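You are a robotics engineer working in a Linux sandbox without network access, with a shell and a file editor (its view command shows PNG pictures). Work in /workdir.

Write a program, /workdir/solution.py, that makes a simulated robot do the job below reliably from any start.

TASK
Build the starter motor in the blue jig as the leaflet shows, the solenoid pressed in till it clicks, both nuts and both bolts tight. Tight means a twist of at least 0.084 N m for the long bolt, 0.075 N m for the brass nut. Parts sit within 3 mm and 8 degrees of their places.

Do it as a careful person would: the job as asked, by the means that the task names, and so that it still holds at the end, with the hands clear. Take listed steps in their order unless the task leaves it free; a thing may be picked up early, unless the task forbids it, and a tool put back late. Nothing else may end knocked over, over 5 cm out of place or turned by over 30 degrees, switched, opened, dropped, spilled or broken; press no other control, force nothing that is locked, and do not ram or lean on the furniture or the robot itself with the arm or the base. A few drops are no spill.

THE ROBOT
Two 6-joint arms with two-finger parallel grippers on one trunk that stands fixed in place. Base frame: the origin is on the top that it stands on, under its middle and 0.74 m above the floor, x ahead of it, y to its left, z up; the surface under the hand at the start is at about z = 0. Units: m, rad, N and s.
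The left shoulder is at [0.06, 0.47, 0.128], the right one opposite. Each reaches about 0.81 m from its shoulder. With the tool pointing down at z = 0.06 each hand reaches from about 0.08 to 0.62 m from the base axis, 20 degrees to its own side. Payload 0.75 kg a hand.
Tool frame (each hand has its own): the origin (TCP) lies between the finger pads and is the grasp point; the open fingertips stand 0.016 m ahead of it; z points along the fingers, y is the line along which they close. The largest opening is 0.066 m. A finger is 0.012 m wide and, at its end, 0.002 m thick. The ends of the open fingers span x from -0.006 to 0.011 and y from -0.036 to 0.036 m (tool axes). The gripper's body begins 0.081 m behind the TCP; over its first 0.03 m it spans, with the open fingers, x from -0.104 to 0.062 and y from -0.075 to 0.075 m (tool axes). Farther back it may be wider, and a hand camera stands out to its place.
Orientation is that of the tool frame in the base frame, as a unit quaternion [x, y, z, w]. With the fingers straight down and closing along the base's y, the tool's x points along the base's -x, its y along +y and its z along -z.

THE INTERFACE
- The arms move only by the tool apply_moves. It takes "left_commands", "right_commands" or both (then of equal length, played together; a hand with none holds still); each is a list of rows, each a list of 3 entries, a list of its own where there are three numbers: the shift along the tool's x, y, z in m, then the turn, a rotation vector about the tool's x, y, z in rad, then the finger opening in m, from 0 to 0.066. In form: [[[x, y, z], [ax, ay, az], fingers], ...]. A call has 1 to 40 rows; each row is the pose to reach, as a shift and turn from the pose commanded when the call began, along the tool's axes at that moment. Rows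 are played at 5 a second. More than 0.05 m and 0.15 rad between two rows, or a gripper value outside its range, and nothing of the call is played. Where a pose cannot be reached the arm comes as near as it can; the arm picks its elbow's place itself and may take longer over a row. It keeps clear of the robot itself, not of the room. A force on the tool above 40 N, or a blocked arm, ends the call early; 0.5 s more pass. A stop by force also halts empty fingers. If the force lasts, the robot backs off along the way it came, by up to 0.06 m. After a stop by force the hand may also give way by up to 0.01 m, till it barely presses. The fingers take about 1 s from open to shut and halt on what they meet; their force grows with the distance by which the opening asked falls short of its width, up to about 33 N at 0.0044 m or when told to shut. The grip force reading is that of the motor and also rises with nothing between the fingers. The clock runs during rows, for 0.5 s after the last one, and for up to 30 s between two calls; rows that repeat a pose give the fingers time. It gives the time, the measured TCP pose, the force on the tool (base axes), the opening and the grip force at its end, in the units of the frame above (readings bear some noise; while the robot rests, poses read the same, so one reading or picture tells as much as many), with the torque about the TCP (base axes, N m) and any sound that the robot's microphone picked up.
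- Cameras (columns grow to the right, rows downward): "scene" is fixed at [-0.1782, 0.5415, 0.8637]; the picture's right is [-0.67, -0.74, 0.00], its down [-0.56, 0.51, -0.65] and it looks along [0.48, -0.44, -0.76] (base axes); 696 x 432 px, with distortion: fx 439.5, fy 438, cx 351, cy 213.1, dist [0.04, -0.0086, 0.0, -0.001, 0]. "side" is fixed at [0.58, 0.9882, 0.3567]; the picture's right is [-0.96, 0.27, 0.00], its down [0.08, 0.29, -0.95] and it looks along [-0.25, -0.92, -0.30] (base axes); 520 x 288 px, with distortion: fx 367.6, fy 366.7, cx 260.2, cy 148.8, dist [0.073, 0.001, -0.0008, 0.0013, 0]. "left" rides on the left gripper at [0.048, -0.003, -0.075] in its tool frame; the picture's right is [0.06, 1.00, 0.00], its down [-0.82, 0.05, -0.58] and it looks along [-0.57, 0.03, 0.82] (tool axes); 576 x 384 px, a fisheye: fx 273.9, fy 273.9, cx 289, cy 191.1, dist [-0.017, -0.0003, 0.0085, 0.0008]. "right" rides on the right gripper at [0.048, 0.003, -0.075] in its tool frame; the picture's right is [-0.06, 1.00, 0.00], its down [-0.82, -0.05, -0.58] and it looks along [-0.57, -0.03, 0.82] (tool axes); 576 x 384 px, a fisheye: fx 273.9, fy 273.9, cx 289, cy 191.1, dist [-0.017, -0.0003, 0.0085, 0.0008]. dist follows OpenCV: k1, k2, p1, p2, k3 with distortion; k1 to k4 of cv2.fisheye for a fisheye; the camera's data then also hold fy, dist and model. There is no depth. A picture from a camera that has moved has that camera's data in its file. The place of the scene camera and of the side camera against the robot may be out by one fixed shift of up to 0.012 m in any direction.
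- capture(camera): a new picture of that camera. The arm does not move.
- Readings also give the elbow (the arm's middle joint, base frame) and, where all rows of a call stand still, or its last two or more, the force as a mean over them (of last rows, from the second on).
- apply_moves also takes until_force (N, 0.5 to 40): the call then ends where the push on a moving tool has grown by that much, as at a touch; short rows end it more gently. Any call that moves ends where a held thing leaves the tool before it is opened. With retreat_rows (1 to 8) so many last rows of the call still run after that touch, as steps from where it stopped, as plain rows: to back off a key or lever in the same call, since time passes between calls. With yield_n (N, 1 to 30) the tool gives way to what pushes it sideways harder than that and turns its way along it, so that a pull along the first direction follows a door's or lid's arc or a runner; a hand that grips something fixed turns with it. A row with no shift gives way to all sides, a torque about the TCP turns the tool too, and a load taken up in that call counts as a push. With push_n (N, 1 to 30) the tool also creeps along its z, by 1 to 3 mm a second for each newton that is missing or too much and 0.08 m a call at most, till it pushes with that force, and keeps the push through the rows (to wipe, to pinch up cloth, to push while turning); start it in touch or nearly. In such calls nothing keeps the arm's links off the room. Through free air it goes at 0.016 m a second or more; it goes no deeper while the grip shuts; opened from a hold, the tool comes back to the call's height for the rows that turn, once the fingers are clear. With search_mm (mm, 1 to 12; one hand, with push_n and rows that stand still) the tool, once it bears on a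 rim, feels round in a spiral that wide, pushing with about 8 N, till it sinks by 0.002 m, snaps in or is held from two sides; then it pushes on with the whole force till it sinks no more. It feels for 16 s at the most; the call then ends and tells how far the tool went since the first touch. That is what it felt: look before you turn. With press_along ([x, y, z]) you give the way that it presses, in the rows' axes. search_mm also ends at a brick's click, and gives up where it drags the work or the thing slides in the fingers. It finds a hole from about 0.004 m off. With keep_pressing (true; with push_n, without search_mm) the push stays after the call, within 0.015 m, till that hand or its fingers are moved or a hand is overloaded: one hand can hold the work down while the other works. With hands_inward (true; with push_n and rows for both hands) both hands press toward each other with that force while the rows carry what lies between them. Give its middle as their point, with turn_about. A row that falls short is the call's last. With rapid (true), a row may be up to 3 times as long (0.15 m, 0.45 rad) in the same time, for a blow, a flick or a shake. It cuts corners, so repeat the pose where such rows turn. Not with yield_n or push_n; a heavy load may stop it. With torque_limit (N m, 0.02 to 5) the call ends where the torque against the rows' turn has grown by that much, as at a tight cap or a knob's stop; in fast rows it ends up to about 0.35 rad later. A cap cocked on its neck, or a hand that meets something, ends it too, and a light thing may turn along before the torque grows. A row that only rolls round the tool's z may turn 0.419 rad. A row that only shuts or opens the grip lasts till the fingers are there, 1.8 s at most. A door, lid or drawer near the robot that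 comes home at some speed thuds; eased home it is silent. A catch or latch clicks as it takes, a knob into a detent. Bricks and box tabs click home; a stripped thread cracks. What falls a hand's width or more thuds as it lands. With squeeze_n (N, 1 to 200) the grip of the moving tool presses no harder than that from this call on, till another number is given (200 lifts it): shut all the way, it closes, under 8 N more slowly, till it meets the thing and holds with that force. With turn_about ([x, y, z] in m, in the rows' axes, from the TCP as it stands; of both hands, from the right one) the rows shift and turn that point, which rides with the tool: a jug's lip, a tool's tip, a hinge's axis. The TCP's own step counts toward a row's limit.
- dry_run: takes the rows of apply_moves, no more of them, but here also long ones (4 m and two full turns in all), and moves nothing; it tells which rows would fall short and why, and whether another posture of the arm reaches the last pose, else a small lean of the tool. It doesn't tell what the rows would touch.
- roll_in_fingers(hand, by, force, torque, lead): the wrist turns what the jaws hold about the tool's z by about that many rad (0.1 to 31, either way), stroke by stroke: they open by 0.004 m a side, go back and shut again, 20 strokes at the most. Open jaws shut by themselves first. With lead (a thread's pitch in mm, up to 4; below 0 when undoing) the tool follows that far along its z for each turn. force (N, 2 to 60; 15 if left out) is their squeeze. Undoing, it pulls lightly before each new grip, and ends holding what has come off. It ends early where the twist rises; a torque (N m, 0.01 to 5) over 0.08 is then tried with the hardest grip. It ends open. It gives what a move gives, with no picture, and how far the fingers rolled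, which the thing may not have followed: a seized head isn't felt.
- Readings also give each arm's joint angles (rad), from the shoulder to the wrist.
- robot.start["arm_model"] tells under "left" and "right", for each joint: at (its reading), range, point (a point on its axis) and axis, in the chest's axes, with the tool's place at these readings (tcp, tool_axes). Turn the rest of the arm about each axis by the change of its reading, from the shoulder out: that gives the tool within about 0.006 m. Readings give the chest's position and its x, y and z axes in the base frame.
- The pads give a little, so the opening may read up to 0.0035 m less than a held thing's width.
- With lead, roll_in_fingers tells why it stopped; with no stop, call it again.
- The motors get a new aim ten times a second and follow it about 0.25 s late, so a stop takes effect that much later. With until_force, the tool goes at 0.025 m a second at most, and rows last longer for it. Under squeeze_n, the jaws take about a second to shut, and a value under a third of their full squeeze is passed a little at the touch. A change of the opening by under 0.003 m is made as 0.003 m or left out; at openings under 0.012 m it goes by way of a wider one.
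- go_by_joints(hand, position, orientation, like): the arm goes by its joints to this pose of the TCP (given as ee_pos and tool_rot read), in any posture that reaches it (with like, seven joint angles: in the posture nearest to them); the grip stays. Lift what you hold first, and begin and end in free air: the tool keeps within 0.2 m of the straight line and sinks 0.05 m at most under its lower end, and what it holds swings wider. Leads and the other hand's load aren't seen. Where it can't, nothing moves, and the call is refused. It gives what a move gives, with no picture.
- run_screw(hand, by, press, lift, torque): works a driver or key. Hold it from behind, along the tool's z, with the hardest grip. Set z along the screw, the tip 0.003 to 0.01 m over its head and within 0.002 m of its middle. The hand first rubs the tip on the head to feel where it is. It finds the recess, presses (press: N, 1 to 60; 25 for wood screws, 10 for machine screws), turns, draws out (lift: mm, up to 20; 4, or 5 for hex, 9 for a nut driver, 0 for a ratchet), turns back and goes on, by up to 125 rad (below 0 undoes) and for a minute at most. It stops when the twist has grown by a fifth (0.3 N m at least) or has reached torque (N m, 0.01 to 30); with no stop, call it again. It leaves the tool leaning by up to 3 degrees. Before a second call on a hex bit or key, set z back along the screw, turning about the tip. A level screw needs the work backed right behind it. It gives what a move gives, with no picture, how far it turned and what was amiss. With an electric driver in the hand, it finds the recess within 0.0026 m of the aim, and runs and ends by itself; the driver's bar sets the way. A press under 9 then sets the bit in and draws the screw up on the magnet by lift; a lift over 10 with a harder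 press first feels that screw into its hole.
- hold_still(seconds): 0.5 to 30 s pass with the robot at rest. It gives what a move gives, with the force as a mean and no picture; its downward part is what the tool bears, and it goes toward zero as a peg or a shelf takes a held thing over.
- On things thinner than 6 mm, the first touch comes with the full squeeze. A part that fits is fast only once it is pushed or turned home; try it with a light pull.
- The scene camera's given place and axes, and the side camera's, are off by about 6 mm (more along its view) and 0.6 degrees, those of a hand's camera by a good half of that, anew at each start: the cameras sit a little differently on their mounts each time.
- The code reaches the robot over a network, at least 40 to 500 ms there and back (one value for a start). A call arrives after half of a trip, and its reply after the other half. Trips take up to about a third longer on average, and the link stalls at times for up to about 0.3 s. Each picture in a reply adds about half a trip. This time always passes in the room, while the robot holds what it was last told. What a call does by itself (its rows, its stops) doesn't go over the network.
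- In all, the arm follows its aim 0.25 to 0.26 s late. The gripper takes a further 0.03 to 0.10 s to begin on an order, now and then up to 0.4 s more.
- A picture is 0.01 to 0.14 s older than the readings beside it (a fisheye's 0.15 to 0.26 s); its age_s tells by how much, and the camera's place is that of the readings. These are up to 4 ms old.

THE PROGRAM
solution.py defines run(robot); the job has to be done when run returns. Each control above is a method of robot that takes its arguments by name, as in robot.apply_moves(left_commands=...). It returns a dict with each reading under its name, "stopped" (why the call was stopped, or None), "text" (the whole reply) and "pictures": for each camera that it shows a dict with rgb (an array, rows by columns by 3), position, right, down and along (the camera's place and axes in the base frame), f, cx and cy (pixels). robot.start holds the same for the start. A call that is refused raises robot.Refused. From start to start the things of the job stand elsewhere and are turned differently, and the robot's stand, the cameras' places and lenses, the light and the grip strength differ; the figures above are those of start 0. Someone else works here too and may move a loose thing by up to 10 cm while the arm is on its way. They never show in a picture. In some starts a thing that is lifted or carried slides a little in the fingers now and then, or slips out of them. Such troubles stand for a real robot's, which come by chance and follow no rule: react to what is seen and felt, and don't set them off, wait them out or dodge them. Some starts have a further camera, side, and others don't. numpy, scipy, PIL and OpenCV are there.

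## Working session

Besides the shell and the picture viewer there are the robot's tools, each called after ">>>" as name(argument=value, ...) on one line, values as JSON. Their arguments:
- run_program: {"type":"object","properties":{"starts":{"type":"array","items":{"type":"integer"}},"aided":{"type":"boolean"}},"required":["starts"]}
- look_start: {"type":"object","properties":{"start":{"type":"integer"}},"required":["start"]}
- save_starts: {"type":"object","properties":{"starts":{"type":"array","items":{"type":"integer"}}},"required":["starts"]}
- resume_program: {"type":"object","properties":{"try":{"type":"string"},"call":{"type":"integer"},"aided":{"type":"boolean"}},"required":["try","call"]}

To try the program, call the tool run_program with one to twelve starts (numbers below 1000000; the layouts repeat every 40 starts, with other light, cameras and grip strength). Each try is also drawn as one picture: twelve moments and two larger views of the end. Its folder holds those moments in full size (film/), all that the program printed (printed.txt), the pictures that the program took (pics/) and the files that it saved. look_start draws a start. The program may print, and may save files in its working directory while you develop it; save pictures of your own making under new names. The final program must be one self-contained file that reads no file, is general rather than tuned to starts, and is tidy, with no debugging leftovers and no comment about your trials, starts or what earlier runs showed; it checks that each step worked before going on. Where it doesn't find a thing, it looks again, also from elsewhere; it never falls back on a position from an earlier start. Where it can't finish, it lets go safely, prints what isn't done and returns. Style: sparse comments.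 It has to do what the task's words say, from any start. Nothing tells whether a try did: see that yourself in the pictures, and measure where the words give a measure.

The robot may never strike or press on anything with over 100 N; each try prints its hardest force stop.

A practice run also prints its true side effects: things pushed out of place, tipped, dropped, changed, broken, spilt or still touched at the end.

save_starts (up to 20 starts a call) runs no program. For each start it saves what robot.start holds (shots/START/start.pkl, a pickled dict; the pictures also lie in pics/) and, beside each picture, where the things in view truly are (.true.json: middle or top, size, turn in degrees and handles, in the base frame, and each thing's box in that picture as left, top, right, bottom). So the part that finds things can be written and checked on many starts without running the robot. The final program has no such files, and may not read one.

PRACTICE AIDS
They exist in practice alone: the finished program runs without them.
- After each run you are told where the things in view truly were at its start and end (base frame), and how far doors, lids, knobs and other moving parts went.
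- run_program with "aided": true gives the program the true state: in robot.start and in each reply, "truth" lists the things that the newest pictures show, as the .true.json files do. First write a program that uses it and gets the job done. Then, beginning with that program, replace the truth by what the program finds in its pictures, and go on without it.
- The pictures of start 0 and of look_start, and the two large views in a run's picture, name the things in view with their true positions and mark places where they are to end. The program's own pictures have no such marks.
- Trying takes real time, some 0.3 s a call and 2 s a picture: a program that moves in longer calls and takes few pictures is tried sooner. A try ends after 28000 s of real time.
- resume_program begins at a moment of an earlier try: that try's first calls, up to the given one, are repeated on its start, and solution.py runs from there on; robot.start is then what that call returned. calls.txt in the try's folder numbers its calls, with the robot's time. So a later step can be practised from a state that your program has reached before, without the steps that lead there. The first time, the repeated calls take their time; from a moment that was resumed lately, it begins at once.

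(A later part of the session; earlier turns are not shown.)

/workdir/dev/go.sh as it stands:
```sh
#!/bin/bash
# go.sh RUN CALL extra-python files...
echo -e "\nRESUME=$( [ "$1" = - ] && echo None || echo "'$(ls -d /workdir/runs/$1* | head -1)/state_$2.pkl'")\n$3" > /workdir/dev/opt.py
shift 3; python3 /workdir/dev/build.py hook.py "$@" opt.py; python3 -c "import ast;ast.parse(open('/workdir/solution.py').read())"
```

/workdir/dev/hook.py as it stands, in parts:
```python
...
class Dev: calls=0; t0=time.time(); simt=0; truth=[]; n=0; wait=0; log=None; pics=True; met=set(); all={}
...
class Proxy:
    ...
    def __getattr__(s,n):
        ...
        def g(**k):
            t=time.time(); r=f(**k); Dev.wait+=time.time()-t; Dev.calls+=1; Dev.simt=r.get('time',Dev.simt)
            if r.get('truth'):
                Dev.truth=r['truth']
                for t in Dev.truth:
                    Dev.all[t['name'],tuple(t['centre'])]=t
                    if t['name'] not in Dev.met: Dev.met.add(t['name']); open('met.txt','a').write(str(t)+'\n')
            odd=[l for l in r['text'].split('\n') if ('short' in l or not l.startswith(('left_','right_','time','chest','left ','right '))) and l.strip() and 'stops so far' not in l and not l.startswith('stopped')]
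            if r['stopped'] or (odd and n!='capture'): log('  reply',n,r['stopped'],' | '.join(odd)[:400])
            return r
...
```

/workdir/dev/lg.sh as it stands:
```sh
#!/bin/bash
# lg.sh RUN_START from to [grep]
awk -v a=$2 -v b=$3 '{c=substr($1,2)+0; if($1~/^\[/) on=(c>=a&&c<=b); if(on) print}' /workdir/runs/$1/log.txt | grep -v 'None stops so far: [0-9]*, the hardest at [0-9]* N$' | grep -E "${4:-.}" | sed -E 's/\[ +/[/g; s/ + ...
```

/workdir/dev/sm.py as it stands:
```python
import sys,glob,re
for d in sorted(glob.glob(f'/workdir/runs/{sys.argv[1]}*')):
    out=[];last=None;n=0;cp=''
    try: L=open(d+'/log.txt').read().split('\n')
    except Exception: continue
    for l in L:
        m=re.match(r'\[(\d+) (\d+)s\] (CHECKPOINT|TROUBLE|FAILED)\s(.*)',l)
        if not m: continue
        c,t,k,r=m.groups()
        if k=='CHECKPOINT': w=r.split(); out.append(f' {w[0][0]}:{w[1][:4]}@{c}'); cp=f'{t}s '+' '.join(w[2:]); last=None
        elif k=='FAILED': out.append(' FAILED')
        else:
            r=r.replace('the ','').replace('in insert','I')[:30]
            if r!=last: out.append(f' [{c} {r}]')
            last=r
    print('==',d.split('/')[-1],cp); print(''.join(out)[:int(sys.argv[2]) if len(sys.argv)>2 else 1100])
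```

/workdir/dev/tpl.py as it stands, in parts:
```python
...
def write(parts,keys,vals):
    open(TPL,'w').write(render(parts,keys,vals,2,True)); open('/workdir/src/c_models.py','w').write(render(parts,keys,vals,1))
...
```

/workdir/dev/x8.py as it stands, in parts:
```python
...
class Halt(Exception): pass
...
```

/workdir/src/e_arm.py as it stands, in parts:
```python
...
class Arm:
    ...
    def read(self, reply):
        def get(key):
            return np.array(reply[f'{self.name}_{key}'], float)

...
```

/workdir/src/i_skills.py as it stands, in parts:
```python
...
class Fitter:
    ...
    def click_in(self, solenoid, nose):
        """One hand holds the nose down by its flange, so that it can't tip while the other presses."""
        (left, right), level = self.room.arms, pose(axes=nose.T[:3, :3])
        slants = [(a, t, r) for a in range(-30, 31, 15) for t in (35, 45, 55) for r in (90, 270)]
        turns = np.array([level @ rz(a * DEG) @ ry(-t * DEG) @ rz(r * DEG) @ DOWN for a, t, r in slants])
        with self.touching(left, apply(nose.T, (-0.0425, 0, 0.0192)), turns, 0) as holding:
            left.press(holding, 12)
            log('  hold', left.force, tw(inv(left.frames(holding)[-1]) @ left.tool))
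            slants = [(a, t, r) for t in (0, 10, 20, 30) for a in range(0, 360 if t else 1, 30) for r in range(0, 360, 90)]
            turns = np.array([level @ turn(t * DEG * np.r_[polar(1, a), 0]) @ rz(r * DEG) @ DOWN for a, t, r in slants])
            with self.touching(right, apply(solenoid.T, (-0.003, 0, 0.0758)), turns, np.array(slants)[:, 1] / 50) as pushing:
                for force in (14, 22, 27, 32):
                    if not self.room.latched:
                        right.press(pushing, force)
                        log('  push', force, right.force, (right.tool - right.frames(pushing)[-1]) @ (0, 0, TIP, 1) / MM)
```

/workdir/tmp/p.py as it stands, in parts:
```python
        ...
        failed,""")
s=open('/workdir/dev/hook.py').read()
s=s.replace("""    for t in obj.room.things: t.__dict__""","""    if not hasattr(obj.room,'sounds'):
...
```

```bash
cd /workdir; cut -c1-200 runs/055_start103/log.txt | head -120
```

```text
[690 0s] CHECKPOINT click solenoid rss 136 690 real 418 wait 0 cpu 1
[693 961s]   study l[-0.1 -1.5  0.2] 0.69 motor [-0.9 -0.3]
[695 962s]   study l[ 0.2 -0.3  0.2] 0.70 motor [-0.1 -0.1]
[698 966s] poise -0.48 [-1.  -2.1 -2.1  0.2 -0.2 -0.1]
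[700 970s]   hold [ 1.3 -9.5 25.6] [ 0.9 -1.  -0.5 -3.7  0.5  3.1]
[703 978s]   study r[-0.2 -0.3 -0.2] 0.65 motor [0.2 0.3]
[707 981s]   study r[-0.  -0.1 -0.2] 0.66 motor [-0.   0.1]
[711 986s] poise -0.47 [-1.2 -0.3 -1.8  0.1 -0.1  0. ]
[713 989s]   push 14 [-3.   0.2 15. ] [-0.5 -2.8 -0.   0. ]
[714 992s]   push 22 [ 0.1  8.2 28.2] [-0.8 -2.2 -0.5  0. ]
[715 994s]   reply apply_moves stopped in row 8 (right hand): the force on the tool passed its limit at 40 N (the readings are from after the stop); the commanded pose is now the measured one 
[715 994s]   push 27 [1.9 2.7 1.7] [-0.6 -1.4  0.   0. ]
[716 996s]   reply apply_moves stopped in row 7 (right hand): the force on the tool passed its limit at 50 N (the readings are from after the stop); the commanded pose is now the measured one heard: s
[716 996s]   push 32 [2.9 5.2 4.1] [-0.4 -4.7 -2.1  0. ]
[722 1008s] TRUTH [('nose casting', [0.323, 0.055, 0.079], -90.0, 0), ('new solenoid', [0.325, 0.006, 0.153], -89.0, 0)]
[722 1008s] CHECKPOINT place brushes rss 200 722 real 522 wait 103 cpu 3
[728 1018s] examine brushes 2 [-0.1  0.3 -0.2  0.2 -0.1 -0.6] 0.56 8.16
[728 1018s] plan right [np.int64(21), np.int64(9)] True -1.82 -0.80 [ 0. 20.]
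[731 1026s] locate brushes [-0.2 -0.4  0.2] [ 0.2 -0.1  0.5] tool [-0.4 -0.1  0.6 -0.  -0.1 -0. ] 0.65
[733 1027s] locate brushes [-0.   0.2  0.1] [-0.   0.2  0. ] tool [-0.1  0.1  0.2 -0.   0.   0. ] 0.61
[738 1032s] at grasp [ 0.1 -0.  -0.4  0.2 -0.1  0. ] [-0.6 -2.7  1.2]
[741 1036s] gap 55.20 55.60 29.90 [-0.8 -0.   0.7 -0.1 -0.3 -0.4]
[743 1037s] held brushes [-0.2  0.1  1.5 -0.3 -0.1 -0.2] 0.54 0.54 0.01 
[743 1037s] insert -0.51 [0. 6.]
[745 1042s] route True 61 tilt 0.00 [ 1.6 -0.3  2.6 -0.8  1.  -1.2] [ 1.2  0.4  1.  -0.3  1.1 -2.6] 0.22
[749 1047s] held brushes [ 0.1 -0.1 -0.1  0.1 -0.   0. ] 0.52 0.52 0.00 
[749 1047s]   study r[0.5 0.9 0.8] 0.58 l[-2.1  2.1  3. ] 0.53 motor [0.  0.1]
[749 1047s] over brushes [ 0.2 -0.1  0.2  0.5 -0.8 -0.1] 0.51 0.45 [('est-true', array([ 0.3, -0.5,  5.3]), 1, 1.4)]
[749 1047s]   gate [0.6 2.1 5.3] [ 0.4 -1.3 -1.2]
[756 1053s] held brushes [-0.2  0.  -0.4 -0.2  0.5 -0.1] 0.53 0.53 0.00 
[756 1053s]   study r[ 0.2 -0.2 -0.4] 0.61 l[ 0.1 -0.  -0.4] 0.51 motor [ 0.1 -0.1]
[756 1053s] over brushes [-0.1 -0.  -0.1 -0.4  0.9  0. ] 0.52 0.40 [('est-true', array([1.1, 0.2, 5.1]), 1, 0.9)]
[756 1053s]   gate [-0.  -0.6 -1.1] [-0.3  0.9  0.3]
[760 1058s]   lower 8.51 [ 0.3 -0.7 -2.2] [1.6 3.2 1.9] 55.20
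[761 1059s]   lower 0.00 [-0.5 -0.1 -1.7] [ 3.8 10.   1.9] 55.20
[763 1059s] held brushes [-0.   0.  -0.2 -0.1 -0.2  0. ] 0.51 0.51 0.00 
[763 1059s]   study r[-0.2 -0.1  0.9] 0.65 l[ 0.3  0.2 -0.2] 0.48 motor [0.1 0.2]
[763 1059s] over brushes [-0.  -0.  -0.2  0.   0.2  0.1] 0.51 0.40 [('est-true', array([0.2, 0.2, 3.8]), 1, 0.1)]
[763 1059s]   gate [-0.1 -0.4 -2.7] [-0.1  0.  -0.1]
[765 1062s]   lower 13.62 [-0.  -0.6 -0.3] [2.4 8.1 1. ] 55.20
[766 1063s]   lower 6.64 [-0.3 -0.9 -2.5] [-1.5 -2.5 -1.6] 55.20
[767 1064s]   lower 0.00 [ 0.3 -0.4  1.8] [-0.8  0.9  2.9] 55.20
[768 1065s]   pressed [ 1.1  0.7 -0.1] [1.  1.7 9. ] 55.20
[768 1065s] down [-0.7  1.1 -0.1  0.4  0.6 -0.1]
[773 1070s]   study l[-0.6 -0.3 -1.7] 0.53 r[ 0.4 -0.2 -0.9] 0.66 motor [-0.   0.3]
[773 1070s] inspect brushes [-0.6  0.6  0.7 -0.7  0.8 -0.3] 0.52 0.53
[773 1070s] TRUTH [('nose casting', [0.323, 0.055, 0.079], -90.0, 0), ('brush plate', [0.325, 0.05, 0.198], -90.0, 0)]
[773 1070s] CHECKPOINT place nut rss 237 773 real 561 wait 139 cpu 5
[773 1070s] plan left [np.int64(4), np.int64(6)] True -0.65 -0.40 [ 0. 20.]
[776 1078s] locate nut [ 0.2  0.4 -0.1] [-0.6 -0.   5. ] tool [ 0.2  0.  -0.4 -0.1 -0.2 -0. ] 0.61
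[783 1086s] locate nut [-0.2  0.2  0. ] [ -0.   -0.2 -20.6] tool [ 0.2 -0.2  0.1  0.   0.  -0. ] 0.69
[789 1093s] at grasp [-0.3 -0.4 -0.4 -0.   0.2 -0.1] [ 5.6 -4.2 -1.7]
[791 1095s] gap 13.70 12.80 30.40 [-0.2 -0.4 -0.8  0.   0.2 -0.1]
[793 1096s] held nut [-0.2 -0.2 -0.1 -0.1 -0.1 -0.7] 0.68 0.70 0.02 
[793 1096s] insert -0.01 [0. 6.]
[795 1102s] route True 19 tilt 0.00 [-0.6  0.7  1.2 -0.4  1.3 -1.4] [-0.9  0.5  0.8 -0.3  1.6 -2.3] 0.27
[799 1106s] held nut [ 0.1  0.1 -0.1  0.3  0.   0.5] 0.66 0.64 -0.01 
[799 1106s]   study l[-0.4  0.3  0.2] 0.61 r[-1.2 -0.3  0.8] 0.56 motor [-0.6 -0.1] [-0.8 -0.1  0.2]
[799 1106s] over nut [-0.4 -0.   0.4  0.   0.3 -1.6] 0.70 0.55 []
[799 1106s]   gate [12.8 -6.6 21.6] [-1.4 -1.3 -1.1]
[805 1113s] held nut [ 0.4  0.  -0.  -0.  -0.2 -0.5] 0.67 0.68 0.01 
[805 1113s]   study l[ 0.7 -0.3  0.9] 0.60 r[-0.   0.1 -0.2] 0.55 motor [-0.2 -0.1] [0.1 0.1 1.3]
[805 1113s] over nut [ 0.1 -0.2  0.4 -1.   0.  -1.4] 0.68 0.66 []
[805 1113s]   gate [ 2.2 -5.   7.5] [-2.3 -0.7 -2.3]
[811 1119s] held nut [ 0.2 -0.3  0.6 -0.5 -0.3 -2.2] 0.61 0.62 0.01 
[811 1119s]   study l[ 0.1  0.1 -0.6] 0.57 r[ 0.2 -0.2  0.1] 0.55 motor [-0.1 -0.1] [0.1 0.4 0.1]
[811 1119s] over nut [-0.1 -0.4  0.1 -1.   0.4 -3.9] 0.61 0.47 []
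[811 1119s]   gate [ 1.2 -1.1  1.9] [-1.3  0.  -4. ]
[816 1124s] held nut [ 0.3 -0.   0.4 -0.3 -0.3 -1.6] 0.65 0.66 0.00 
[816 1124s]   study l[0.  0.  0.8] 0.56 r[ 0.2 -0.1  0.3] 0.56 motor [ 0. -0.] [ 0.4  0.4 -1.7]
[816 1124s] over nut [ 0.2  0.2  0.   0.7  0.4 -3.4] 0.66 0.63 []
[816 1124s]   gate [ 0.4 -0.1  1.3] [ 0.6  0.3 -1.8]
[821 1130s]   lower 8.27 [ 0.4  0.3 -0. ] [ 7.1 -9.4  3.6] 13.40
[822 1131s]   lower 0.00 [-0.8  0.4  4.2] [ 5.7 -9.7  2.8] 13.40
[823 1132s]   pressed [-0.9  0.2 -0.3] [ 2.4 -2.5  6.8] 13.40
[823 1132s] down [-0.8  0.4 -0.3 -0.8  0.  -0.3]
[828 1136s]   study l[-0.3  0.1  0.1] 0.56 r[ 0.4 -0.3 -0. ] 0.57 motor [-0.1  0.1]
[828 1136s] inspect nut [-0.5  0.5  0.2  0.1 -0.2  2.7] 0.61 0.61
[828 1136s] TRUTH [('new solenoid', [0.325, 0.006, 0.153], -89.0, 0)]
[828 1136s] CHECKPOINT end 828 real 604 wait 177 cpu 10
```

```bash
cd /workdir; sed -i 's/for force in (14, 22, 27, 32):/for force in (14, 20, 24, 28, 32, 36):/' src/i_skills.py; free -m; cat /sys/fs/cgroup/memory.max 2>/dev/null; df -h /workdir | tail -1; du -sh runs; dev/go.sh - 0 'MAXTIME=2900; MAXTROUBLE=25' x8.py
```

```text
               total        used        free      shared  buff/cache   available
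Mem:            3984         396        3548          13         294        3588
Swap:              0           0           0
/dev/vda        252G  6.7G   75G   9% /
4.9G	runs
```

>>> run_program(starts=[128,129,132,144,146,147,148,157,158], aided=true)

```text
start 128: the program ran to its end; ended at 2322 s after 1650 calls; force stops 0; side effects: none; picture: runs/056_start128/film.png
truly, at the start (base frame, m): nose casting middle [0.363, 0.198, 0.035], turned -97.0 degrees; pinion clutch middle [0.468, 0.418, 0.038], turned -174.0 degrees; ring gear middle [0.328, 0.365, 0.013], turned -78.0 degrees; planet carrier middle [0.638, 0.264, 0.038], turned -141.0 degrees; planet gear middle [0.119, 0.139, 0.006], turned -1.0 degrees; planet gear middle [0.166, 0.344, 0.006], turned 129.0 degrees; planet gear middle [0.218, 0.008, 0.006], turned 167.0 degrees; bearing plate middle [0.207, -0.052, 0.005], turned 177.0 degrees; armature middle [0.436, 0.066, 0.06], turned 153.0 degrees; magnet barrel middle [0.496, -0.391, 0.045], turned -12.0 degrees; solenoid plunger middle [0.346, -0.152, 0.022], turned 78.0 degrees; brush plate middle [0.371, -0.356, 0.009], turned -99.0 degrees; brush cover middle [0.316, -0.518, 0.02], turned -84.0 degrees; new solenoid middle [0.593, -0.461, 0.026], turned -85.0 degrees; long bolt middle [0.482, -0.191, 0.071], turned -90.0 degrees; long bolt middle [0.483, -0.235, 0.071], turned -90.0 degrees
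truly, at the end (base frame, m): nose casting middle [0.323, -0.045, 0.079], turned -89.0 degrees; pinion clutch middle [0.325, -0.03, 0.058], turned -176.0 degrees; ring gear middle [0.325, -0.03, 0.111], turned -104.0 degrees; planet gear middle [0.337, -0.021, 0.113], turned 82.0 degrees; planet gear middle [0.311, -0.025, 0.113], turned -66.0 degrees; bearing plate middle [0.325, -0.031, 0.125], turned 128.0 degrees; armature middle [0.325, -0.03, 0.167], turned 148.0 degrees; magnet barrel middle [0.325, -0.03, 0.155], turned -1.0 degrees; solenoid plunger middle [0.326, -0.094, 0.106], turned 49.0 degrees; brush plate middle [0.325, -0.051, 0.198], turned -91.0 degrees; brush cover middle [0.325, -0.03, 0.219], turned -90.0 degrees; new solenoid middle [0.326, -0.094, 0.153], turned -89.0 degrees; long bolt middle [0.367, -0.029, 0.167], turned -66.0 degrees; long bolt middle [0.283, -0.031, 0.167], turned -180.0 degrees; brass nut middle [0.342, -0.096, 0.19], turned 3.0 degrees; brass nut middle [0.31, -0.096, 0.188], turned 92.0 degrees
built 2311

start 129: the program ran to its end; ended at 2675 s after 1648 calls; force stops 1, the hardest at 48 N; side effects: none; picture: runs/056_start129/film.png
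truly, at the start (base frame, m): nose casting middle [0.335, 0.115, 0.035], turned 75.0 degrees; pinion clutch middle [0.163, 0.128, 0.038], turned -72.0 degrees; ring gear middle [0.39, 0.433, 0.013], turned -36.0 degrees; planet carrier middle [0.576, 0.232, 0.038], turned 1.0 degrees; planet gear middle [0.5, 0.424, 0.006], turned -100.0 degrees; planet gear middle [0.199, 0.191, 0.006], turned 49.0 degrees; planet gear middle [0.198, 0.066, 0.006], turned -50.0 degrees; bearing plate middle [0.273, 0.442, 0.005], turned -146.0 degrees; armature middle [0.264, 0.281, 0.06], turned -14.0 degrees; magnet barrel middle [0.47, -0.501, 0.045], turned -128.0 degrees; solenoid plunger middle [0.243, -0.48, 0.022], turned -149.0 degrees; brush plate middle [0.188, -0.183, 0.009], turned -125.0 degrees; brush cover middle [0.036, -0.205, 0.02], turned -21.0 degrees; new solenoid middle [0.422, -0.373, 0.026], turned -64.0 degrees; long bolt middle [0.467, -0.166, 0.071], turned -85.0 degrees; long bolt middle [0.472, -0.209, 0.071], turned -85.0 degrees
truly, at the end (base frame, m): 
FAILED place pinion at 383 the pinion couldn't be put in its place: no grasp was found for the pinion
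built 2663

start 132: the program ran to its end; ended at 2889 s after 1739 calls; force stops 0; side effects: none; picture: runs/056_start132/film.png
truly, at the start (base frame, m): nose casting middle [0.226, 0.09, 0.035], turned 89.0 degrees; pinion clutch middle [0.225, 0.448, 0.038], turned -129.0 degrees; ring gear middle [0.035, 0.179, 0.013], turned 49.0 degrees; planet carrier middle [0.308, 0.34, 0.038], turned 17.0 degrees; planet gear middle [0.304, 0.441, 0.006], turned -141.0 degrees; planet gear middle [0.608, 0.341, 0.006], turned 166.0 degrees; planet gear middle [0.182, 0.207, 0.006], turned 31.0 degrees; bearing plate middle [0.454, 0.111, 0.005], turned 38.0 degrees; armature middle [0.403, 0.223, 0.06], turned -108.0 degrees; magnet barrel middle [0.382, -0.383, 0.045], turned -121.0 degrees; solenoid plunger middle [0.434, 0.033, 0.022], turned -44.0 degrees; brush plate middle [0.217, -0.089, 0.009], turned 162.0 degrees; brush cover middle [0.138, -0.226, 0.02], turned -122.0 degrees; new solenoid middle [0.412, -0.231, 0.026], turned -2.0 degrees; long bolt middle [0.46, -0.112, 0.071], turned -82.0 degrees; long bolt middle [0.467, -0.156, 0.071], turned -82.0 degrees
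truly, at the end (base frame, m): nose casting middle [0.323, 0.056, 0.079], turned -90.0 degrees; pinion clutch middle [0.324, 0.07, 0.058], turned -75.0 degrees; ring gear middle [0.324, 0.071, 0.111], turned 47.0 degrees; planet carrier middle [0.324, 0.07, 0.08], turned 16.0 degrees; planet gear middle [0.339, 0.067, 0.113], turned 154.0 degrees; planet gear middle [0.32, 0.085, 0.113], turned 104.0 degrees; armature middle [0.324, 0.071, 0.167], turned -93.0 degrees; magnet barrel middle [0.324, 0.071, 0.155], turned -110.0 degrees; solenoid plunger middle [0.324, 0.007, 0.106], turned -44.0 degrees; brush plate middle [0.325, 0.05, 0.198], turned -90.0 degrees; brush cover middle [0.324, 0.071, 0.219], turned -91.0 degrees; new solenoid middle [0.324, 0.007, 0.153], turned -90.0 degrees; long bolt middle [0.367, 0.07, 0.167], turned -73.0 degrees; long bolt middle [0.283, 0.071, 0.167], turned -93.0 degrees; brass nut middle [0.308, 0.005, 0.188], turned 120.0 degrees; brass nut middle [0.34, 0.004, 0.19], turned 73.0 degrees
built 2883

start 144: the program ran to its end; ended at 2474 s after 1724 calls; force stops 0; side effects: none; picture: runs/056_start144/film.png
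truly, at the start (base frame, m): nose casting middle [0.36, 0.095, 0.035], turned -86.0 degrees; pinion clutch middle [0.463, -0.066, 0.019], turned 179.0 degrees; ring gear middle [0.209, 0.008, 0.013], turned 168.0 degrees; planet carrier middle [0.461, -0.17, 0.015], turned 16.0 degrees; planet gear middle [0.192, 0.231, 0.006], turned 144.0 degrees; planet gear middle [0.255, 0.408, 0.006], turned -6.0 degrees; planet gear middle [0.467, 0.342, 0.006], turned -93.0 degrees; bearing plate middle [0.255, 0.088, 0.005], turned -94.0 degrees; armature middle [0.212, 0.316, 0.06], turned 157.0 degrees; magnet barrel middle [0.224, -0.43, 0.045], turned 156.0 degrees; solenoid plunger middle [0.585, -0.428, 0.022], turned 86.0 degrees; brush plate middle [0.244, -0.224, 0.009], turned -12.0 degrees; brush cover middle [0.362, -0.406, 0.02], turned 98.0 degrees; new solenoid middle [0.236, -0.128, 0.026], turned 89.0 degrees; long bolt middle [0.478, -0.263, 0.071], turned -94.0 degrees; long bolt middle [0.476, -0.307, 0.071], turned -94.0 degrees
truly, at the end (base frame, m): nose casting middle [0.324, -0.094, 0.079], turned -90.0 degrees; pinion clutch middle [0.326, -0.079, 0.058], turned -174.0 degrees; ring gear middle [0.326, -0.079, 0.111], turned 157.0 degrees; planet carrier middle [0.326, -0.079, 0.08], turned 113.0 degrees; planet gear middle [0.328, -0.064, 0.113], turned 159.0 degrees; bearing plate middle [0.326, -0.079, 0.125], turned -98.0 degrees; armature middle [0.326, -0.079, 0.167], turned 158.0 degrees; magnet barrel middle [0.326, -0.079, 0.155], turned 143.0 degrees; solenoid plunger middle [0.325, -0.144, 0.106], turned 78.0 degrees; brush plate middle [0.326, -0.1, 0.198], turned -92.0 degrees; brush cover middle [0.326, -0.079, 0.219],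 turned -90.0 degrees; new solenoid middle [0.325, -0.144, 0.153], turned -90.0 degrees; long bolt middle [0.368, -0.08, 0.167], turned -140.0 degrees; long bolt middle [0.284, -0.079, 0.167], turned 75.0 degrees; brass nut middle [0.341, -0.146, 0.19], turned 87.0 degrees; brass nut middle [0.309, -0.146, 0.188], turned -160.0 degrees
built 2463

start 146: the program ran to its end; ended at 676 s after 368 calls; force stops 0; side effects: none; picture: runs/056_start146/film.png
truly, at the start (base frame, m): nose casting middle [0.326, 0.147, 0.035], turned -92.0 degrees; pinion clutch middle [0.435, 0.083, 0.038], turned 9.0 degrees; ring gear middle [0.559, 0.281, 0.013], turned -152.0 degrees; planet carrier middle [0.296, 0.355, 0.038], turned 103.0 degrees; planet gear middle [0.191, 0.276, 0.006], turned -147.0 degrees; planet gear middle [0.065, 0.278, 0.006], turned 163.0 degrees; planet gear middle [0.495, 0.353, 0.006], turned 111.0 degrees; bearing plate middle [0.214, 0.189, 0.005], turned -90.0 degrees; armature middle [0.083, 0.212, 0.022], turned 76.0 degrees; magnet barrel middle [0.424, -0.088, 0.045], turned -68.0 degrees; solenoid plunger middle [0.291, -0.47, 0.022], turned 147.0 degrees; brush plate middle [0.159, -0.147, 0.009], turned 44.0 degrees; brush cover middle [0.201, -0.308, 0.02], turned 14.0 degrees; new solenoid middle [0.419, -0.338, 0.026], turned 17.0 degrees; long bolt middle [0.424, -0.195, 0.071], turned -75.0 degrees; long bolt middle [0.437, -0.237, 0.071], turned -75.0 degrees
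truly, at the end (base frame, m): nose casting middle [0.273, -0.045, 0.079], turned -90.0 degrees; pinion clutch middle [0.275, -0.031, 0.058], turned 29.0 degrees; ring gear middle [0.275, -0.031, 0.111], turned -127.0 degrees; planet carrier middle [0.328, 0.414, 0.038], turned -156.0 degrees; planet gear middle [0.191, 0.276, 0.006], turned -147.0 degrees; planet gear middle [0.065, 0.278, 0.006], turned 163.0 degrees; planet gear middle [0.495, 0.353, 0.006], turned 111.0 degrees; bearing plate middle [0.214, 0.189, 0.005], turned -90.0 degrees; armature middle [0.083, 0.212, 0.022], turned 76.0 degrees; magnet barrel middle [0.424, -0.088, 0.045], turned -68.0 degrees; solenoid plunger middle [0.291, -0.47, 0.022], turned 147.0 degrees; brush plate middle [0.159, -0.147, 0.009], turned 44.0 degrees; brush cover middle [0.201, -0.308, 0.02], turned 14.0 degrees; new solenoid middle [0.419, -0.338, 0.026], turned 17.0 degrees; long bolt middle [0.424, -0.195, 0.071], turned -75.0 degrees; long bolt middle [0.437, -0.237, 0.071], turned -75.0 degrees
FAILED place carrier at 365 the carrier couldn't be put in its place: no grasp was found for the carrier
stopped dev 657 21

start 147: the program ran to its end; ended at 2689 s after 1409 calls; force stops 0; side effects: none; picture: runs/056_start147/film.png
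truly, at the start (base frame, m): nose casting middle [0.358, 0.19, 0.035], turned -90.0 degrees; pinion clutch middle [0.564, 0.288, 0.02], turned -97.0 degrees; ring gear middle [0.37, 0.356, 0.013], turned 60.0 degrees; planet carrier middle [0.202, 0.071, 0.038], turned 178.0 degrees; planet gear middle [0.306, 0.446, 0.006], turned -10.0 degrees; planet gear middle [0.213, -0.025, 0.006], turned 129.0 degrees; planet gear middle [0.507, 0.435, 0.006], turned -141.0 degrees; bearing plate middle [0.225, 0.187, 0.005], turned 60.0 degrees; armature middle [0.25, 0.329, 0.06], turned 175.0 degrees; magnet barrel middle [0.638, -0.326, 0.045], turned 16.0 degrees; solenoid plunger middle [0.398, -0.39, 0.022], turned 51.0 degrees; brush plate middle [0.257, -0.293, 0.009], turned 61.0 degrees; brush cover middle [0.453, -0.531, 0.02], turned -57.0 degrees; new solenoid middle [0.238, -0.469, 0.026], turned -136.0 degrees; long bolt middle [0.479, -0.248, 0.071], turned -107.0 degrees; long bolt middle [0.467, -0.29, 0.071], turned -107.0 degrees
truly, at the end (base frame, m): nose casting middle [0.324, -0.044, 0.079], turned -90.0 degrees; pinion clutch middle [0.564, 0.288, 0.02], turned -97.0 degrees; ring gear middle [0.326, -0.029, 0.111], turned 107.0 degrees; planet carrier middle [0.325, -0.029, 0.08], turned -178.0 degrees; planet gear middle [0.326, -0.044, 0.113], turned -42.0 degrees; planet gear middle [0.338, -0.021, 0.113], turned -149.0 degrees; bearing plate middle [0.325, -0.029, 0.125], turned 57.0 degrees; armature middle [0.325, -0.029, 0.167], turned 166.0 degrees; magnet barrel middle [0.325, -0.029, 0.155], turned 15.0 degrees; solenoid plunger middle [0.325, -0.093, 0.106], turned 51.0 degrees; brush plate middle [0.325, -0.05, 0.198], turned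 -90.0 degrees; brush cover middle [0.325, -0.029, 0.22], turned -91.0 degrees; new solenoid middle [0.325, -0.094, 0.153], turned -91.0 degrees; long bolt middle [0.367, -0.03, 0.173], turned -101.0 degrees; long bolt middle [0.284, -0.027, 0.177], turned -119.0 degrees; brass nut middle [0.309, -0.095, 0.188], turned 33.0 degrees
FAILED place pinion at 332 the pinion couldn't be put in its place: no grasp was found for the pinion
FAILED place bolt at 1403 the bolt couldn't be put in its place: no place was found to set the bolt down
stopped no place was found to set the bolt down 2668 4

start 148: the program ran to its end; ended at 1938 s after 1339 calls; force stops 0; side effects: none; picture: runs/056_start148/film.png
truly, at the start (base frame, m): nose casting middle [0.168, 0.311, 0.035], turned -132.0 degrees; pinion clutch middle [0.435, 0.053, 0.038], turned 101.0 degrees; ring gear middle [0.278, 0.147, 0.013], turned 29.0 degrees; planet carrier middle [0.366, 0.263, 0.038], turned -41.0 degrees; planet gear middle [0.165, -0.1, 0.006], turned 155.0 degrees; planet gear middle [0.092, -0.029, 0.006], turned -104.0 degrees; planet gear middle [0.364, 0.089, 0.006], turned -120.0 degrees; bearing plate middle [0.545, 0.215, 0.005], turned 1.0 degrees; armature middle [0.47, 0.482, 0.022], turned -12.0 degrees; magnet barrel middle [0.262, -0.601, 0.045], turned 68.0 degrees; solenoid plunger middle [0.344, -0.573, 0.022], turned -118.0 degrees; brush plate middle [0.387, -0.087, 0.009], turned -68.0 degrees; brush cover middle [0.424, -0.404, 0.02], turned -70.0 degrees; new solenoid middle [0.219, -0.394, 0.026], turned -77.0 degrees; long bolt middle [0.403, -0.225, 0.071], turned -82.0 degrees; long bolt middle [0.411, -0.268, 0.071], turned -82.0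 degrees
truly, at the end (base frame, m): nose casting middle [0.274, -0.094, 0.079], turned -90.0 degrees; pinion clutch middle [0.276, -0.079, 0.058], turned 157.0 degrees; ring gear middle [0.276, -0.08, 0.111], turned 52.0 degrees; planet carrier middle [0.276, -0.079, 0.08], turned -16.0 degrees; planet gear middle [0.28, -0.065, 0.113], turned -149.0 degrees; planet gear middle [0.261, -0.083, 0.113], turned -69.0 degrees; planet gear middle [0.286, -0.091, 0.113], turned 174.0 degrees; armature middle [0.276, -0.08, 0.167], turned -48.0 degrees; magnet barrel middle [0.276, -0.079, 0.155], turned 59.0 degrees; solenoid plunger middle [0.276, -0.143, 0.106], turned -123.0 degrees; brush plate middle [0.276, -0.1, 0.198], turned -90.0 degrees; brush cover middle [0.276, -0.08, 0.219], turned -90.0 degrees; new solenoid middle [0.275, -0.144, 0.153], turned -90.0 degrees; long bolt middle [0.318, -0.08, 0.167], turned -148.0 degrees; long bolt middle [0.234, -0.079, 0.167], turned -100.0 degrees; brass nut middle [0.259, -0.146, 0.188], turned 60.0 degrees
built 1926

start 157: the program ran to its end; ended at 2387 s after 1538 calls; force stops 0; side effects: none; picture: runs/056_start157/film.png
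truly, at the start (base frame, m): nose casting middle [0.282, 0.109, 0.035], turned 83.0 degrees; pinion clutch middle [0.428, -0.017, 0.019], turned -174.0 degrees; ring gear middle [0.324, 0.25, 0.013], turned -20.0 degrees; planet carrier middle [0.163, 0.145, 0.038], turned 167.0 degrees; planet gear middle [0.289, 0.363, 0.006], turned -82.0 degrees; planet gear middle [0.553, 0.155, 0.006], turned 5.0 degrees; planet gear middle [0.096, 0.157, 0.006], turned -32.0 degrees; bearing plate middle [0.127, -0.022, 0.005], turned -132.0 degrees; armature middle [0.218, 0.34, 0.06], turned -176.0 degrees; magnet barrel middle [0.527, -0.414, 0.045], turned 173.0 degrees; solenoid plunger middle [0.332, -0.538, 0.022], turned -137.0 degrees; brush plate middle [0.171, -0.256, 0.009], turned 122.0 degrees; brush cover middle [0.265, -0.393, 0.02], turned -3.0 degrees; new solenoid middle [0.418, -0.416, 0.026], turned -27.0 degrees; long bolt middle [0.407, -0.241, 0.071], turned -94.0 degrees; long bolt middle [0.406, -0.285, 0.071], turned -93.0 degrees
truly, at the end (base frame, m): nose casting middle [0.273, -0.095, 0.079], turned -90.0 degrees; pinion clutch middle [0.276, -0.08, 0.058], turned -40.0 degrees; ring gear middle [0.275, -0.08, 0.111], turned 6.0 degrees; planet carrier middle [0.276, -0.08, 0.08], turned -178.0 degrees; planet gear middle [0.262, -0.072, 0.113], turned -19.0 degrees; planet gear middle [0.288, -0.072, 0.113], turned -49.0 degrees; planet gear middle [0.276, -0.096, 0.113], turned 18.0 degrees; bearing plate middle [0.275, -0.08, 0.125], turned -178.0 degrees; armature middle [0.275, -0.08, 0.167], turned 170.0 degrees; magnet barrel middle [0.275, -0.08, 0.155], turned -179.0 degrees; solenoid plunger middle [0.276, -0.145, 0.106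], turned -139.0 degrees; brush plate middle [0.276, -0.101, 0.198], turned -89.0 degrees; brush cover middle [0.275, -0.08, 0.219], turned -90.0 degrees; new solenoid middle [0.275, -0.144, 0.153], turned -90.0 degrees; long bolt middle [0.317, -0.08, 0.167], turned -125.0 degrees; long bolt middle [0.233, -0.081, 0.167], turned -104.0 degrees
built 2380

start 158: the program ran to its end; ended at 6609 s after 5081 calls; force stops 0; side effects: none; picture: runs/056_start158/film.png
truly, at the start (base frame, m): nose casting middle [0.287, 0.192, 0.035], turned 157.0 degrees; pinion clutch middle [0.349, -0.178, 0.019], turned 175.0 degrees; ring gear middle [0.279, 0.346, 0.013], turned -78.0 degrees; planet carrier middle [0.336, 0.431, 0.038], turned -8.0 degrees; planet gear middle [0.147, 0.222, 0.006], turned 83.0 degrees; planet gear middle [0.078, 0.313, 0.006], turned -35.0 degrees; planet gear middle [0.139, 0.173, 0.006], turned 120.0 degrees; bearing plate middle [0.218, 0.054, 0.005], turned 14.0 degrees; armature middle [0.631, 0.262, 0.022], turned 97.0 degrees; magnet barrel middle [0.293, -0.361, 0.045], turned -3.0 degrees; solenoid plunger middle [0.37, -0.35, 0.022], turned 147.0 degrees; brush plate middle [0.454, 0.01, 0.009], turned -18.0 degrees; brush cover middle [0.212, -0.063, 0.02], turned -53.0 degrees; new solenoid middle [0.459, -0.381, 0.026], turned -125.0 degrees; long bolt middle [0.424, -0.1, 0.071], turned -89.0 degrees; long bolt middle [0.426, -0.144, 0.071], turned -89.0 degrees
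truly, at the end (base frame, m): nose casting middle [0.323, -0.044, 0.079], turned -90.0 degrees; pinion clutch middle [0.325, -0.029, 0.058], turned -131.0 degrees; ring gear middle [0.325, -0.029, 0.111], turned -34.0 degrees; planet carrier middle [0.325, -0.029, 0.08], turned 19.0 degrees; planet gear middle [0.341, -0.031, 0.113], turned 124.0 degrees; planet gear middle [0.331, -0.014, 0.116], turned -111.0 degrees; planet gear middle [0.316, -0.04, 0.113], turned 125.0 degrees; bearing plate middle [0.168, 0.068, 0.005], turned -78.0 degrees; armature middle [0.631, 0.262, 0.022], turned 97.0 degrees; magnet barrel middle [0.293, -0.361, 0.045], turned -3.0 degrees; solenoid plunger middle [0.37, -0.35, 0.022], turned 147.0 degrees; brush plate middle [0.454, 0.01, 0.009], turned -18.0 degrees; brush cover middle [0.212, -0.063, 0.02], turned -53.0 degrees; new solenoid middle [0.459, -0.381, 0.026], turned -125.0 degrees; long bolt middle [0.424, -0.1, 0.071], turned -89.0 degrees; long bolt middle [0.426, -0.144, 0.071], turned -89.0 degrees
FAILED place planet at 635 the planet couldn't be put in its place: the planet isn't where it was
FAILED place bearing at 5078 the bearing couldn't be put in its place: it didn't stay there
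stopped dev 6601 17
```

```bash
cd /workdir; python3 dev/sm.py 056 900; cat src/k_survey.py
```

```text
== 056_start128 2311s real 2979 wait 2568 cpu 204
 p:nose@90 p:pini@135 p:ring@191 p:carr@229 p:plan@287 p:plan@328 p:plan@362 p:bear@408 p:arma@445 p:barr@479 p:plun@546 p:sole@583 c:sole@663 p:brus@691 p:nut@739 t:nut@798 p:nut@873 t:nut@915 p:cove@990 p:bolt@1038 p:bolt@1202 s:bolt@1265 [1307 fingers came off bolt] [1355 bolt stalled early] t:bolt@1369 [1397 fingers came off bolt] t:bolt@1583 [1602 fingers came off bolt] e:1646@1646
== 056_start129 2663s real 3025 wait 2390 cpu 329
 p:nose@90 p:pini@158 [182 I pinion slipped out of finger] [182 pinion slipped out of fingers] [200 pinion isn't where it was] [212 no grasp was found for pinion] FAILED p:ring@383 p:carr@440 [444 carrier isn't where it was] p:plan@501 p:plan@542 [551 fingers missed planet] p:plan@597 p:bear@635 p:arma@673 p:barr@713 p:plun@773 p:sole@809 c:sole@856 p:brus@884 p:nut@936 t:nut@970 p:nut@1049 t:nut@1082 p:cove@1139 p:bolt@1195 p:bolt@1369 s:bolt@1431 t:bolt@1499 [1531 fingers came off bolt] t:bolt@1624 e:1644@1644
== 056_start132 2883s real 3274 wait 2738 cpu 272
 p:nose@91 p:pini@125 p:ring@173 p:carr@207 p:plan@257 [260 planet isn't where it was] p:plan@309 p:plan@339 p:bear@404 p:arma@445 p:barr@483 p:plun@573 p:sole@618 c:sole@677 p:brus@742 p:nut@800 t:nut@842 [868 fingers came off nut] [1043 open fingers caught on somethi] [1065 fingers came off nut] p:nut@1093 [1131 I nut has slid too far in fing] t:nut@1219 p:cove@1297 p:bolt@1352 [1352 no grasp was found for bolt] [1362 bolt is turned otherwise than ] [1362 no grasp was found for bolt] p:bolt@1473 s:bolt@1560 [1617 fingers came off bolt] t:bolt@1645 t:bolt@1718 e:1736@1736
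== 056_start144 2463s real 3348 wait 2694 cpu 337
 p:nose@92 p:pini@132 p:ring@237 p:carr@272 p:plan@345 p:plan@376 p:plan@514 p:bear@551 p:arma@590 [602 armature slipped out of finger] p:barr@674 p:plun@737 p:sole@825 [881 I right arm can't reach along ] c:sole@938 p:brus@962 p:nut@1010 t:nut@1060 p:nut@1139 t:nut@1184 p:cove@1242 p:bolt@1298 p:bolt@1486 s:bolt@1549 t:bolt@1614 t:bolt@1699 e:1720@1720
== 056_start146 358s rss 351 235 real 493 wait 229 cpu 83
 p:nose@89 p:pini@129 p:ring@182 p:carr@235 [242 carrier isn't where it was] [255 no grasp was found for carrier] FAILED
== 056_start147 2298s rss 357 1160 real 2718 wait 1770 cpu 579
 p:nose@90 p:pini@133 [138 no grasp was found for pinion] FAILED p:ring@332 p:carr@373 [373 no free way for right arm] p:plan@428 p:plan@461 p:plan@494 p:bear@532 p:arma@572 p:barr@611 p:plun@683 p:sole@715 c:sole@778 p:brus@808 p:nut@853 t:nut@890 p:nut@950 t:nut@986 p:cove@1045 p:bolt@1092 p:bolt@1160 [1403 I right arm can't reach along ] [1403 no place was found to set bolt] FAILED
== 056_start148 1926s real 2528 wait 2032 cpu 235
 p:nose@90 p:pini@127 [136 pinion isn't where it was] p:ring@200 p:carr@251 p:plan@305 p:plan@342 p:plan@379 p:bear@419 p:arma@465 p:barr@512 p:plun@561 p:sole@592 [605 fingers missed solenoid] c:sole@658 p:brus@687 p:nut@733 t:nut@771 p:nut@840 t:nut@869 p:cove@928 p:bolt@976 p:bolt@1136 s:bolt@1196 t:bolt@1250 t:bolt@1318 e:1335@1335
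== 056_start157 2380s real 2826 wait 2286 cpu 252
 p:nose@91 p:pini@220 p:ring@277 [336 I left arm can't reach along t] p:carr@386 [403 fingers missed carrier] p:plan@474 p:plan@517 p:plan@583 p:bear@622 p:arma@657 p:barr@700 p:plun@752 p:sole@789 c:sole@860 p:brus@892 p:nut@954 [957 nut is turned otherwise than i] t:nut@993 p:nut@1061 t:nut@1131 p:cove@1198 p:bolt@1245 p:bolt@1344 s:bolt@1397 t:bolt@1449 t:bolt@1516 e:1535@1535
== 056_start158 999s rss 359 635 real 1070 wait 663 cpu 178
 p:nose@91 p:pini@133 p:ring@212 [220 ring isn't where it was] p:carr@266 p:plan@324 p:plan@374 p:plan@406 [512 planet slipped out of fingers] [548 fingers missed planet] [559 left arm can't reach along tha] [560 planet slipped out of fingers] [573 planet isn't where it was] [584 no grasp was found for planet] [635 planet isn't where it was] FAILED p:bear@635 [769 I bearing doesn't go in] [2593 I right arm can't reach along ] [2707 I bearing doesn't go in] [2954 I right arm can't reach along ] [3063 I bearing doesn't go in] FAILED


# ---------------------------------------------------------------- finding the parts

WAYS_OF_LOOKING = (-EZ, unit((-0.3, 0.6, -1)))


def view_of(room, arm, target, distances=(0.3, 0.34), rises=(55, 65, 77, 89), way=-EZ):
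    """Brings the hand's camera to the target, looking along this way if it can; gives a list of one view or none."""
    q, frames = viewpoints(arm, target, distances, rises, 0.15)
    cost = 0.5 * np.abs((q - arm.q) * [1, 1, 1, 1, 1, 0.5]).max(1) - np.minimum(slack(q) / 0.2, 1)
    q = q[np.argsort(cost + 8 * np.linalg.norm(frames[:, :3, 3] - target, axis=1) - 3 * frames[:, :3, 2] @ way)]
    if len(q):
        room.make_way(arm, q[:1])
    if arm.opening < OPEN:
        room.rise(arm)
        arm.set_fingers(OPEN)
    if not room.visit(arm, q):
        return []
    arm.forget()
    return [View(arm)]


def look_round(room, arm, way=-EZ):
    """Views of the arm's half of the bench."""
    targets = [(0.1, 0.2), (0.18, 0.08), (0.3, 0.12), (0.43, 0.07), (0.46, 0.2), (0.58, 0.27), (0.58, 0.44), (0.45, 0.54),
               (0.42, 0.37), (0.3, 0.54), (0.28, 0.4), (0.27, 0.26), (0.14, 0.31)]
    views = [view for x, y in targets for view in view_of(room, arm, np.array([x, y * arm.side, 0]), way=way)]
    room.park(arm)
    return views


def nearest_view(room, target, **wishes):
    """A view from the hand on the target's side or, failing that, from the other one."""
    for arm in sorted(room.arms, key=lambda arm: -arm.side * target[1]):
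        if not arm.held and (views := view_of(room, arm, target, **wishes)):
            return views
    return []


def find_leaflet(room, jig):
    """Fits the leaflet, which stands behind the jig and before the wall."""
    behind = jig.T @ rz(np.pi / 2)
    room.wall = np.r_[behind[:3, 0], behind[:3, 0] @ behind[:3, 3] + 0.405]
    picture = Picture(room.robot.capture(camera='scene')['pictures']['scene'])
    leaflet = Guess(behind @ shift(0.22, -0.02), (0.012, 0.04, 0.002), (0.003, 0.003, 0.03))
    sights = [Sight(picture, [picture.given], shape_of('leaflet'), [leaflet])]
    hunt(sights, leaflet, 10000)
    fit(sights, [leaflet])
    log('leaflet', tw(inv(behind) @ leaflet.T), sights[0].match())
    return Thing('leaflet', leaflet.T)


def wake(room):
    """Calibrates both arms at the jig; gives the views taken for that."""
    views = []
    for arm in room.arms:
        arm.find_aim()
        calibrate_mount(arm, room)
    for arm in room.arms:
        room.park(arm)
    jig = find_jig(room)
    room.things += [jig, find_leaflet(room, jig)]
    for arm in room.arms:
        calibrate_arm(room, arm, jig, views)
        room.park(arm)
    return views


def survey(room, names):
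    """Finds these things, looking over the bench again from another side while any is missing."""
    views = wake(room)
    room.things += [Thing(name, shift(0.5), lost=True) for name in names]
    for way in WAYS_OF_LOOKING:
        for arm in room.arms:
            views += look_round(room, arm, way * (1, arm.side, 1))
        recognise(room, views)
        room.learn(views)
        if not any(t.lost for t in room.things):
            break
    for thing in room.things:
        if thing.name in TURNED and not thing.lost:
            find_turn(room, views, thing)
    room.floor = 0.0


def search(room, thing, way, shunned):
    """Looks for a lost thing round its last place, then farther off, then all over the bench, but not at shunned spots."""
    views, last = [], np.clip(thing.middle, (0.12, -0.55, 0), (0.6, 0.55, 0))
    for arm in room.arms:
        room.rise(arm)
    for radius, count in ((0.07, 3), (0.16, 6), (None, 0)):
        for angle in range(count):
            views += nearest_view(room, last + (*polar(radius, 360 * angle / count), 0), way=way)
        for arm in room.arms * (not count):
            views += look_round(room, arm, way * (1, arm.side, 1))
        with contextlib.suppress(Trouble):
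            recognise(room, views, shunned)
        if not thing.lost:
            return


def examine(room, thing):
    """Looks at a part from close by, from two sides, unless it plainly stands as it was found."""
    plain = lean_of(thing.T) < 0.1 and not PARTS[thing.name].keyed and thing.name not in TURNED
    if thing.examined or plain:
        return
    views, axis = [], heading(thing.T[:3, 2] if lean_of(thing.T) > 0.5 else -thing.middle)
    for angle in (-50, 50):
        way = -unit((*polar(1, axis / DEG + angle), 1.3))
        views += nearest_view(room, thing.middle, distances=(0.19, 0.23), rises=(45, 55, 70), way=way)
    if views:
        before = thing.T
        adjust(room, views)
        if thing.name in TURNED:
            find_turn(room, views, thing)
        seen = agreement(settle(room, views, thing, 0.001, 0.03))
        log('examine', thing.name, len(views), tw(inv(before) @ thing.T), seen, lean_of(thing.T) / DEG)
        if seen < 0.3:
            thing.T, thing.lost = before, True
            raise Trouble(f"the {thing.name} isn't where it was")
    thing.examined = True
```

```bash
cd /workdir; python3 - <<'EOF'
s=open('dev/hook.py').read()
s=s.replace("""            t=time.time(); r=f(**k);""","""            if Dev.simt>globals().get('MAXTIME',1e9)+150 and not getattr(Dev,'halted',0): Dev.halted=1; raise Halt()
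            t=time.time(); r=f(**k);""")
open('dev/hook.py','w').write(s)
EOF
W=190 dev/lg.sh 056_start129 158 215; echo; W=190 dev/lg.sh 056_start146 235 260;  echo; W=190 dev/lg.sh 056_start147 133 165
```

```text
[158 272s] study l[0.2 0.1 0.1] 0.77 r[0.3 -0.1 0.1] 0.70 motor [0. 0.]
[158 272s] inspect nose [-0.6 -0.6 -0.1 -0. -0.3 0. ] 0.66 0.66
[158 272s] TRUTH [('nose casting', [0.323, -0.044, 0.079], -90.0, 0)]
[158 272s] CHECKPOINT place pinion rss 350 158 real 315 wait 153 cpu 43
[158 272s] plan right [np.int64(6), np.int64(6)] True -1.44 -0.40 [0. 20.]
[162 294s] locate pinion [-0.1 0.1 0.3] [0.3 0.2 0. ] tool [0.6 -0. 1.4 0.1 0.2 -0. ] 0.69
[169 301s] locate pinion [0.4 -0. 0.1] [0. 0.1 -0.2] tool [0. 0.2 0.1 -0. 0. 0. ] 0.68
[174 307s] at grasp [-0.1 -0.5 -0.4 0. 0. 0.4] [-1.3 -6.1 -0.4]
[177 310s] gap 25.00 25.80 31.60 [-1. -0.5 -0.2 0.1 -0.2 0. ]
[179 312s] held pinion [-0.2 0.4 -1. -0.6 0.2 0. ] 0.67 0.67 -0.00 
[179 312s] insert -1.04 [12. 6.]
[181 319s] route True 23 tilt 0.00 [1.3 0.7 1. 0.2 1.1 -0.2] [0.9 0.3 1.2 0.3 1.3 -0.7] 0.45
[182 322s] reply apply_moves stopped in row 4 (right hand): the held thing left the tool; the commanded pose is now the measured one 
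[182 322s] TROUBLE in insert the pinion slipped out of the fingers
[182 322s] TROUBLE the pinion slipped out of the fingers
[194 346s] found pinion 4.71 [5.3 0.8] [258.7 101.9 33.4] 3.19
[194 346s] plan left [np.int64(19), np.int64(6)] True -1.44 -0.40 [0. 20.]
[198 368s] locate pinion [2.3 -4.8 -0.7] [3.2 1. -14.2] tool [-1.1 -0.2 -3.4 0. -1.2 -0.2] 0.35
[200 370s] locate pinion [-0.6 -0.2 -0.4] [0.9 0.4 -0.4] tool [-0.2 1.2 -1.6 -0.3 -0.2 0.1] 0.30
[200 370s] TROUBLE the pinion isn't where it was
[208 381s] found pinion 4.20 [6.1 1.2] [260.1 102.1 39.8] 179.66
[212 389s] examine pinion 2 [-0. -0.8 -0.4 -0.3 -0.1 0.5] 0.54 179.85
[212 389s] TROUBLE no grasp was found for the pinion

[235 358s] study l[-0.1 -0.6 0.9] 0.67 r[-0.1 -0.5 -0.7] 0.54 motor [-0.1 -0. ]
[235 358s] inspect ring [-0.3 -0.2 -1. 0.2 2.3 -0.4] 0.49 0.51
[235 358s] TRUTH [('nose casting', [0.273, -0.045, 0.079], -90.0, 0), ('ring gear', [0.275, -0.031, 0.111], -127.0, 0)]
[235 358s] CHECKPOINT place carrier rss 351 235 real 493 wait 229 cpu 83
[239 365s] turn carrier [13 14 -1 -6 -6 -5 -3 14]
[239 365s] examine carrier 2 [1. -1.9 -0.1 -0.3 -0. 119.9] 0.37 0.21
[239 365s] plan left [np.int64(22), np.int64(14)] True -1.66 -0.40 [0. 20.]
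[242 383s] locate carrier [-1.5 -4.2 0.1] [0.3 0. 2. ] tool [1. 0. 0. -0. 0.1 0. ] 0.01
[242 383s] TROUBLE the carrier isn't where it was
[251 395s] found carrier 13.25 [7.1 2.4] [322.3 423.6 34.2] 179.31
[255 401s] turn carrier [67 67 67 67 67 67 67 67]
[255 401s] examine carrier 2 [-0.1 1. -0.2 -0.4 1.7 1.2] 0.71 179.19
[255 401s] TROUBLE no grasp was found for the carrier

[133 259s] study l[-0.5 0.8 -1.1] 0.67 r[-0.1 -0. 0.8] 0.59 motor [0. 0.]
[133 259s] inspect nose [0.4 0.1 0.8 -0.6 0.2 -0.1] 0.53 0.55
[133 259s] TRUTH [('nose casting', [0.323, -0.045, 0.079], -90.0, 0)]
[133 259s] CHECKPOINT place pinion rss 351 133 real 316 wait 144 cpu 49
[138 268s] examine pinion 2 [2. 3.8 -0.6 1.9 -2.4 -0.3] 0.42 90.46
[138 268s] TROUBLE no grasp was found for the pinion
[146 311s] found pinion 8.87 [4.7 1.7] [559.5 283. 18.2] 89.80
[150 318s] examine pinion 2 [-0.1 2.7 -0.4 1.6 -0.3 -0.9] 0.42 89.90
[150 318s] TROUBLE no grasp was found for the pinion
[157 358s] found pinion 8.30 [4.5 1.7] [559.6 283.1 18.4] 89.31
[161 366s] examine pinion 2 [0.1 2.5 -0.3 1.3 -0.6 -1. ] 0.41 89.59
[161 366s] TROUBLE no grasp was found for the pinion
```

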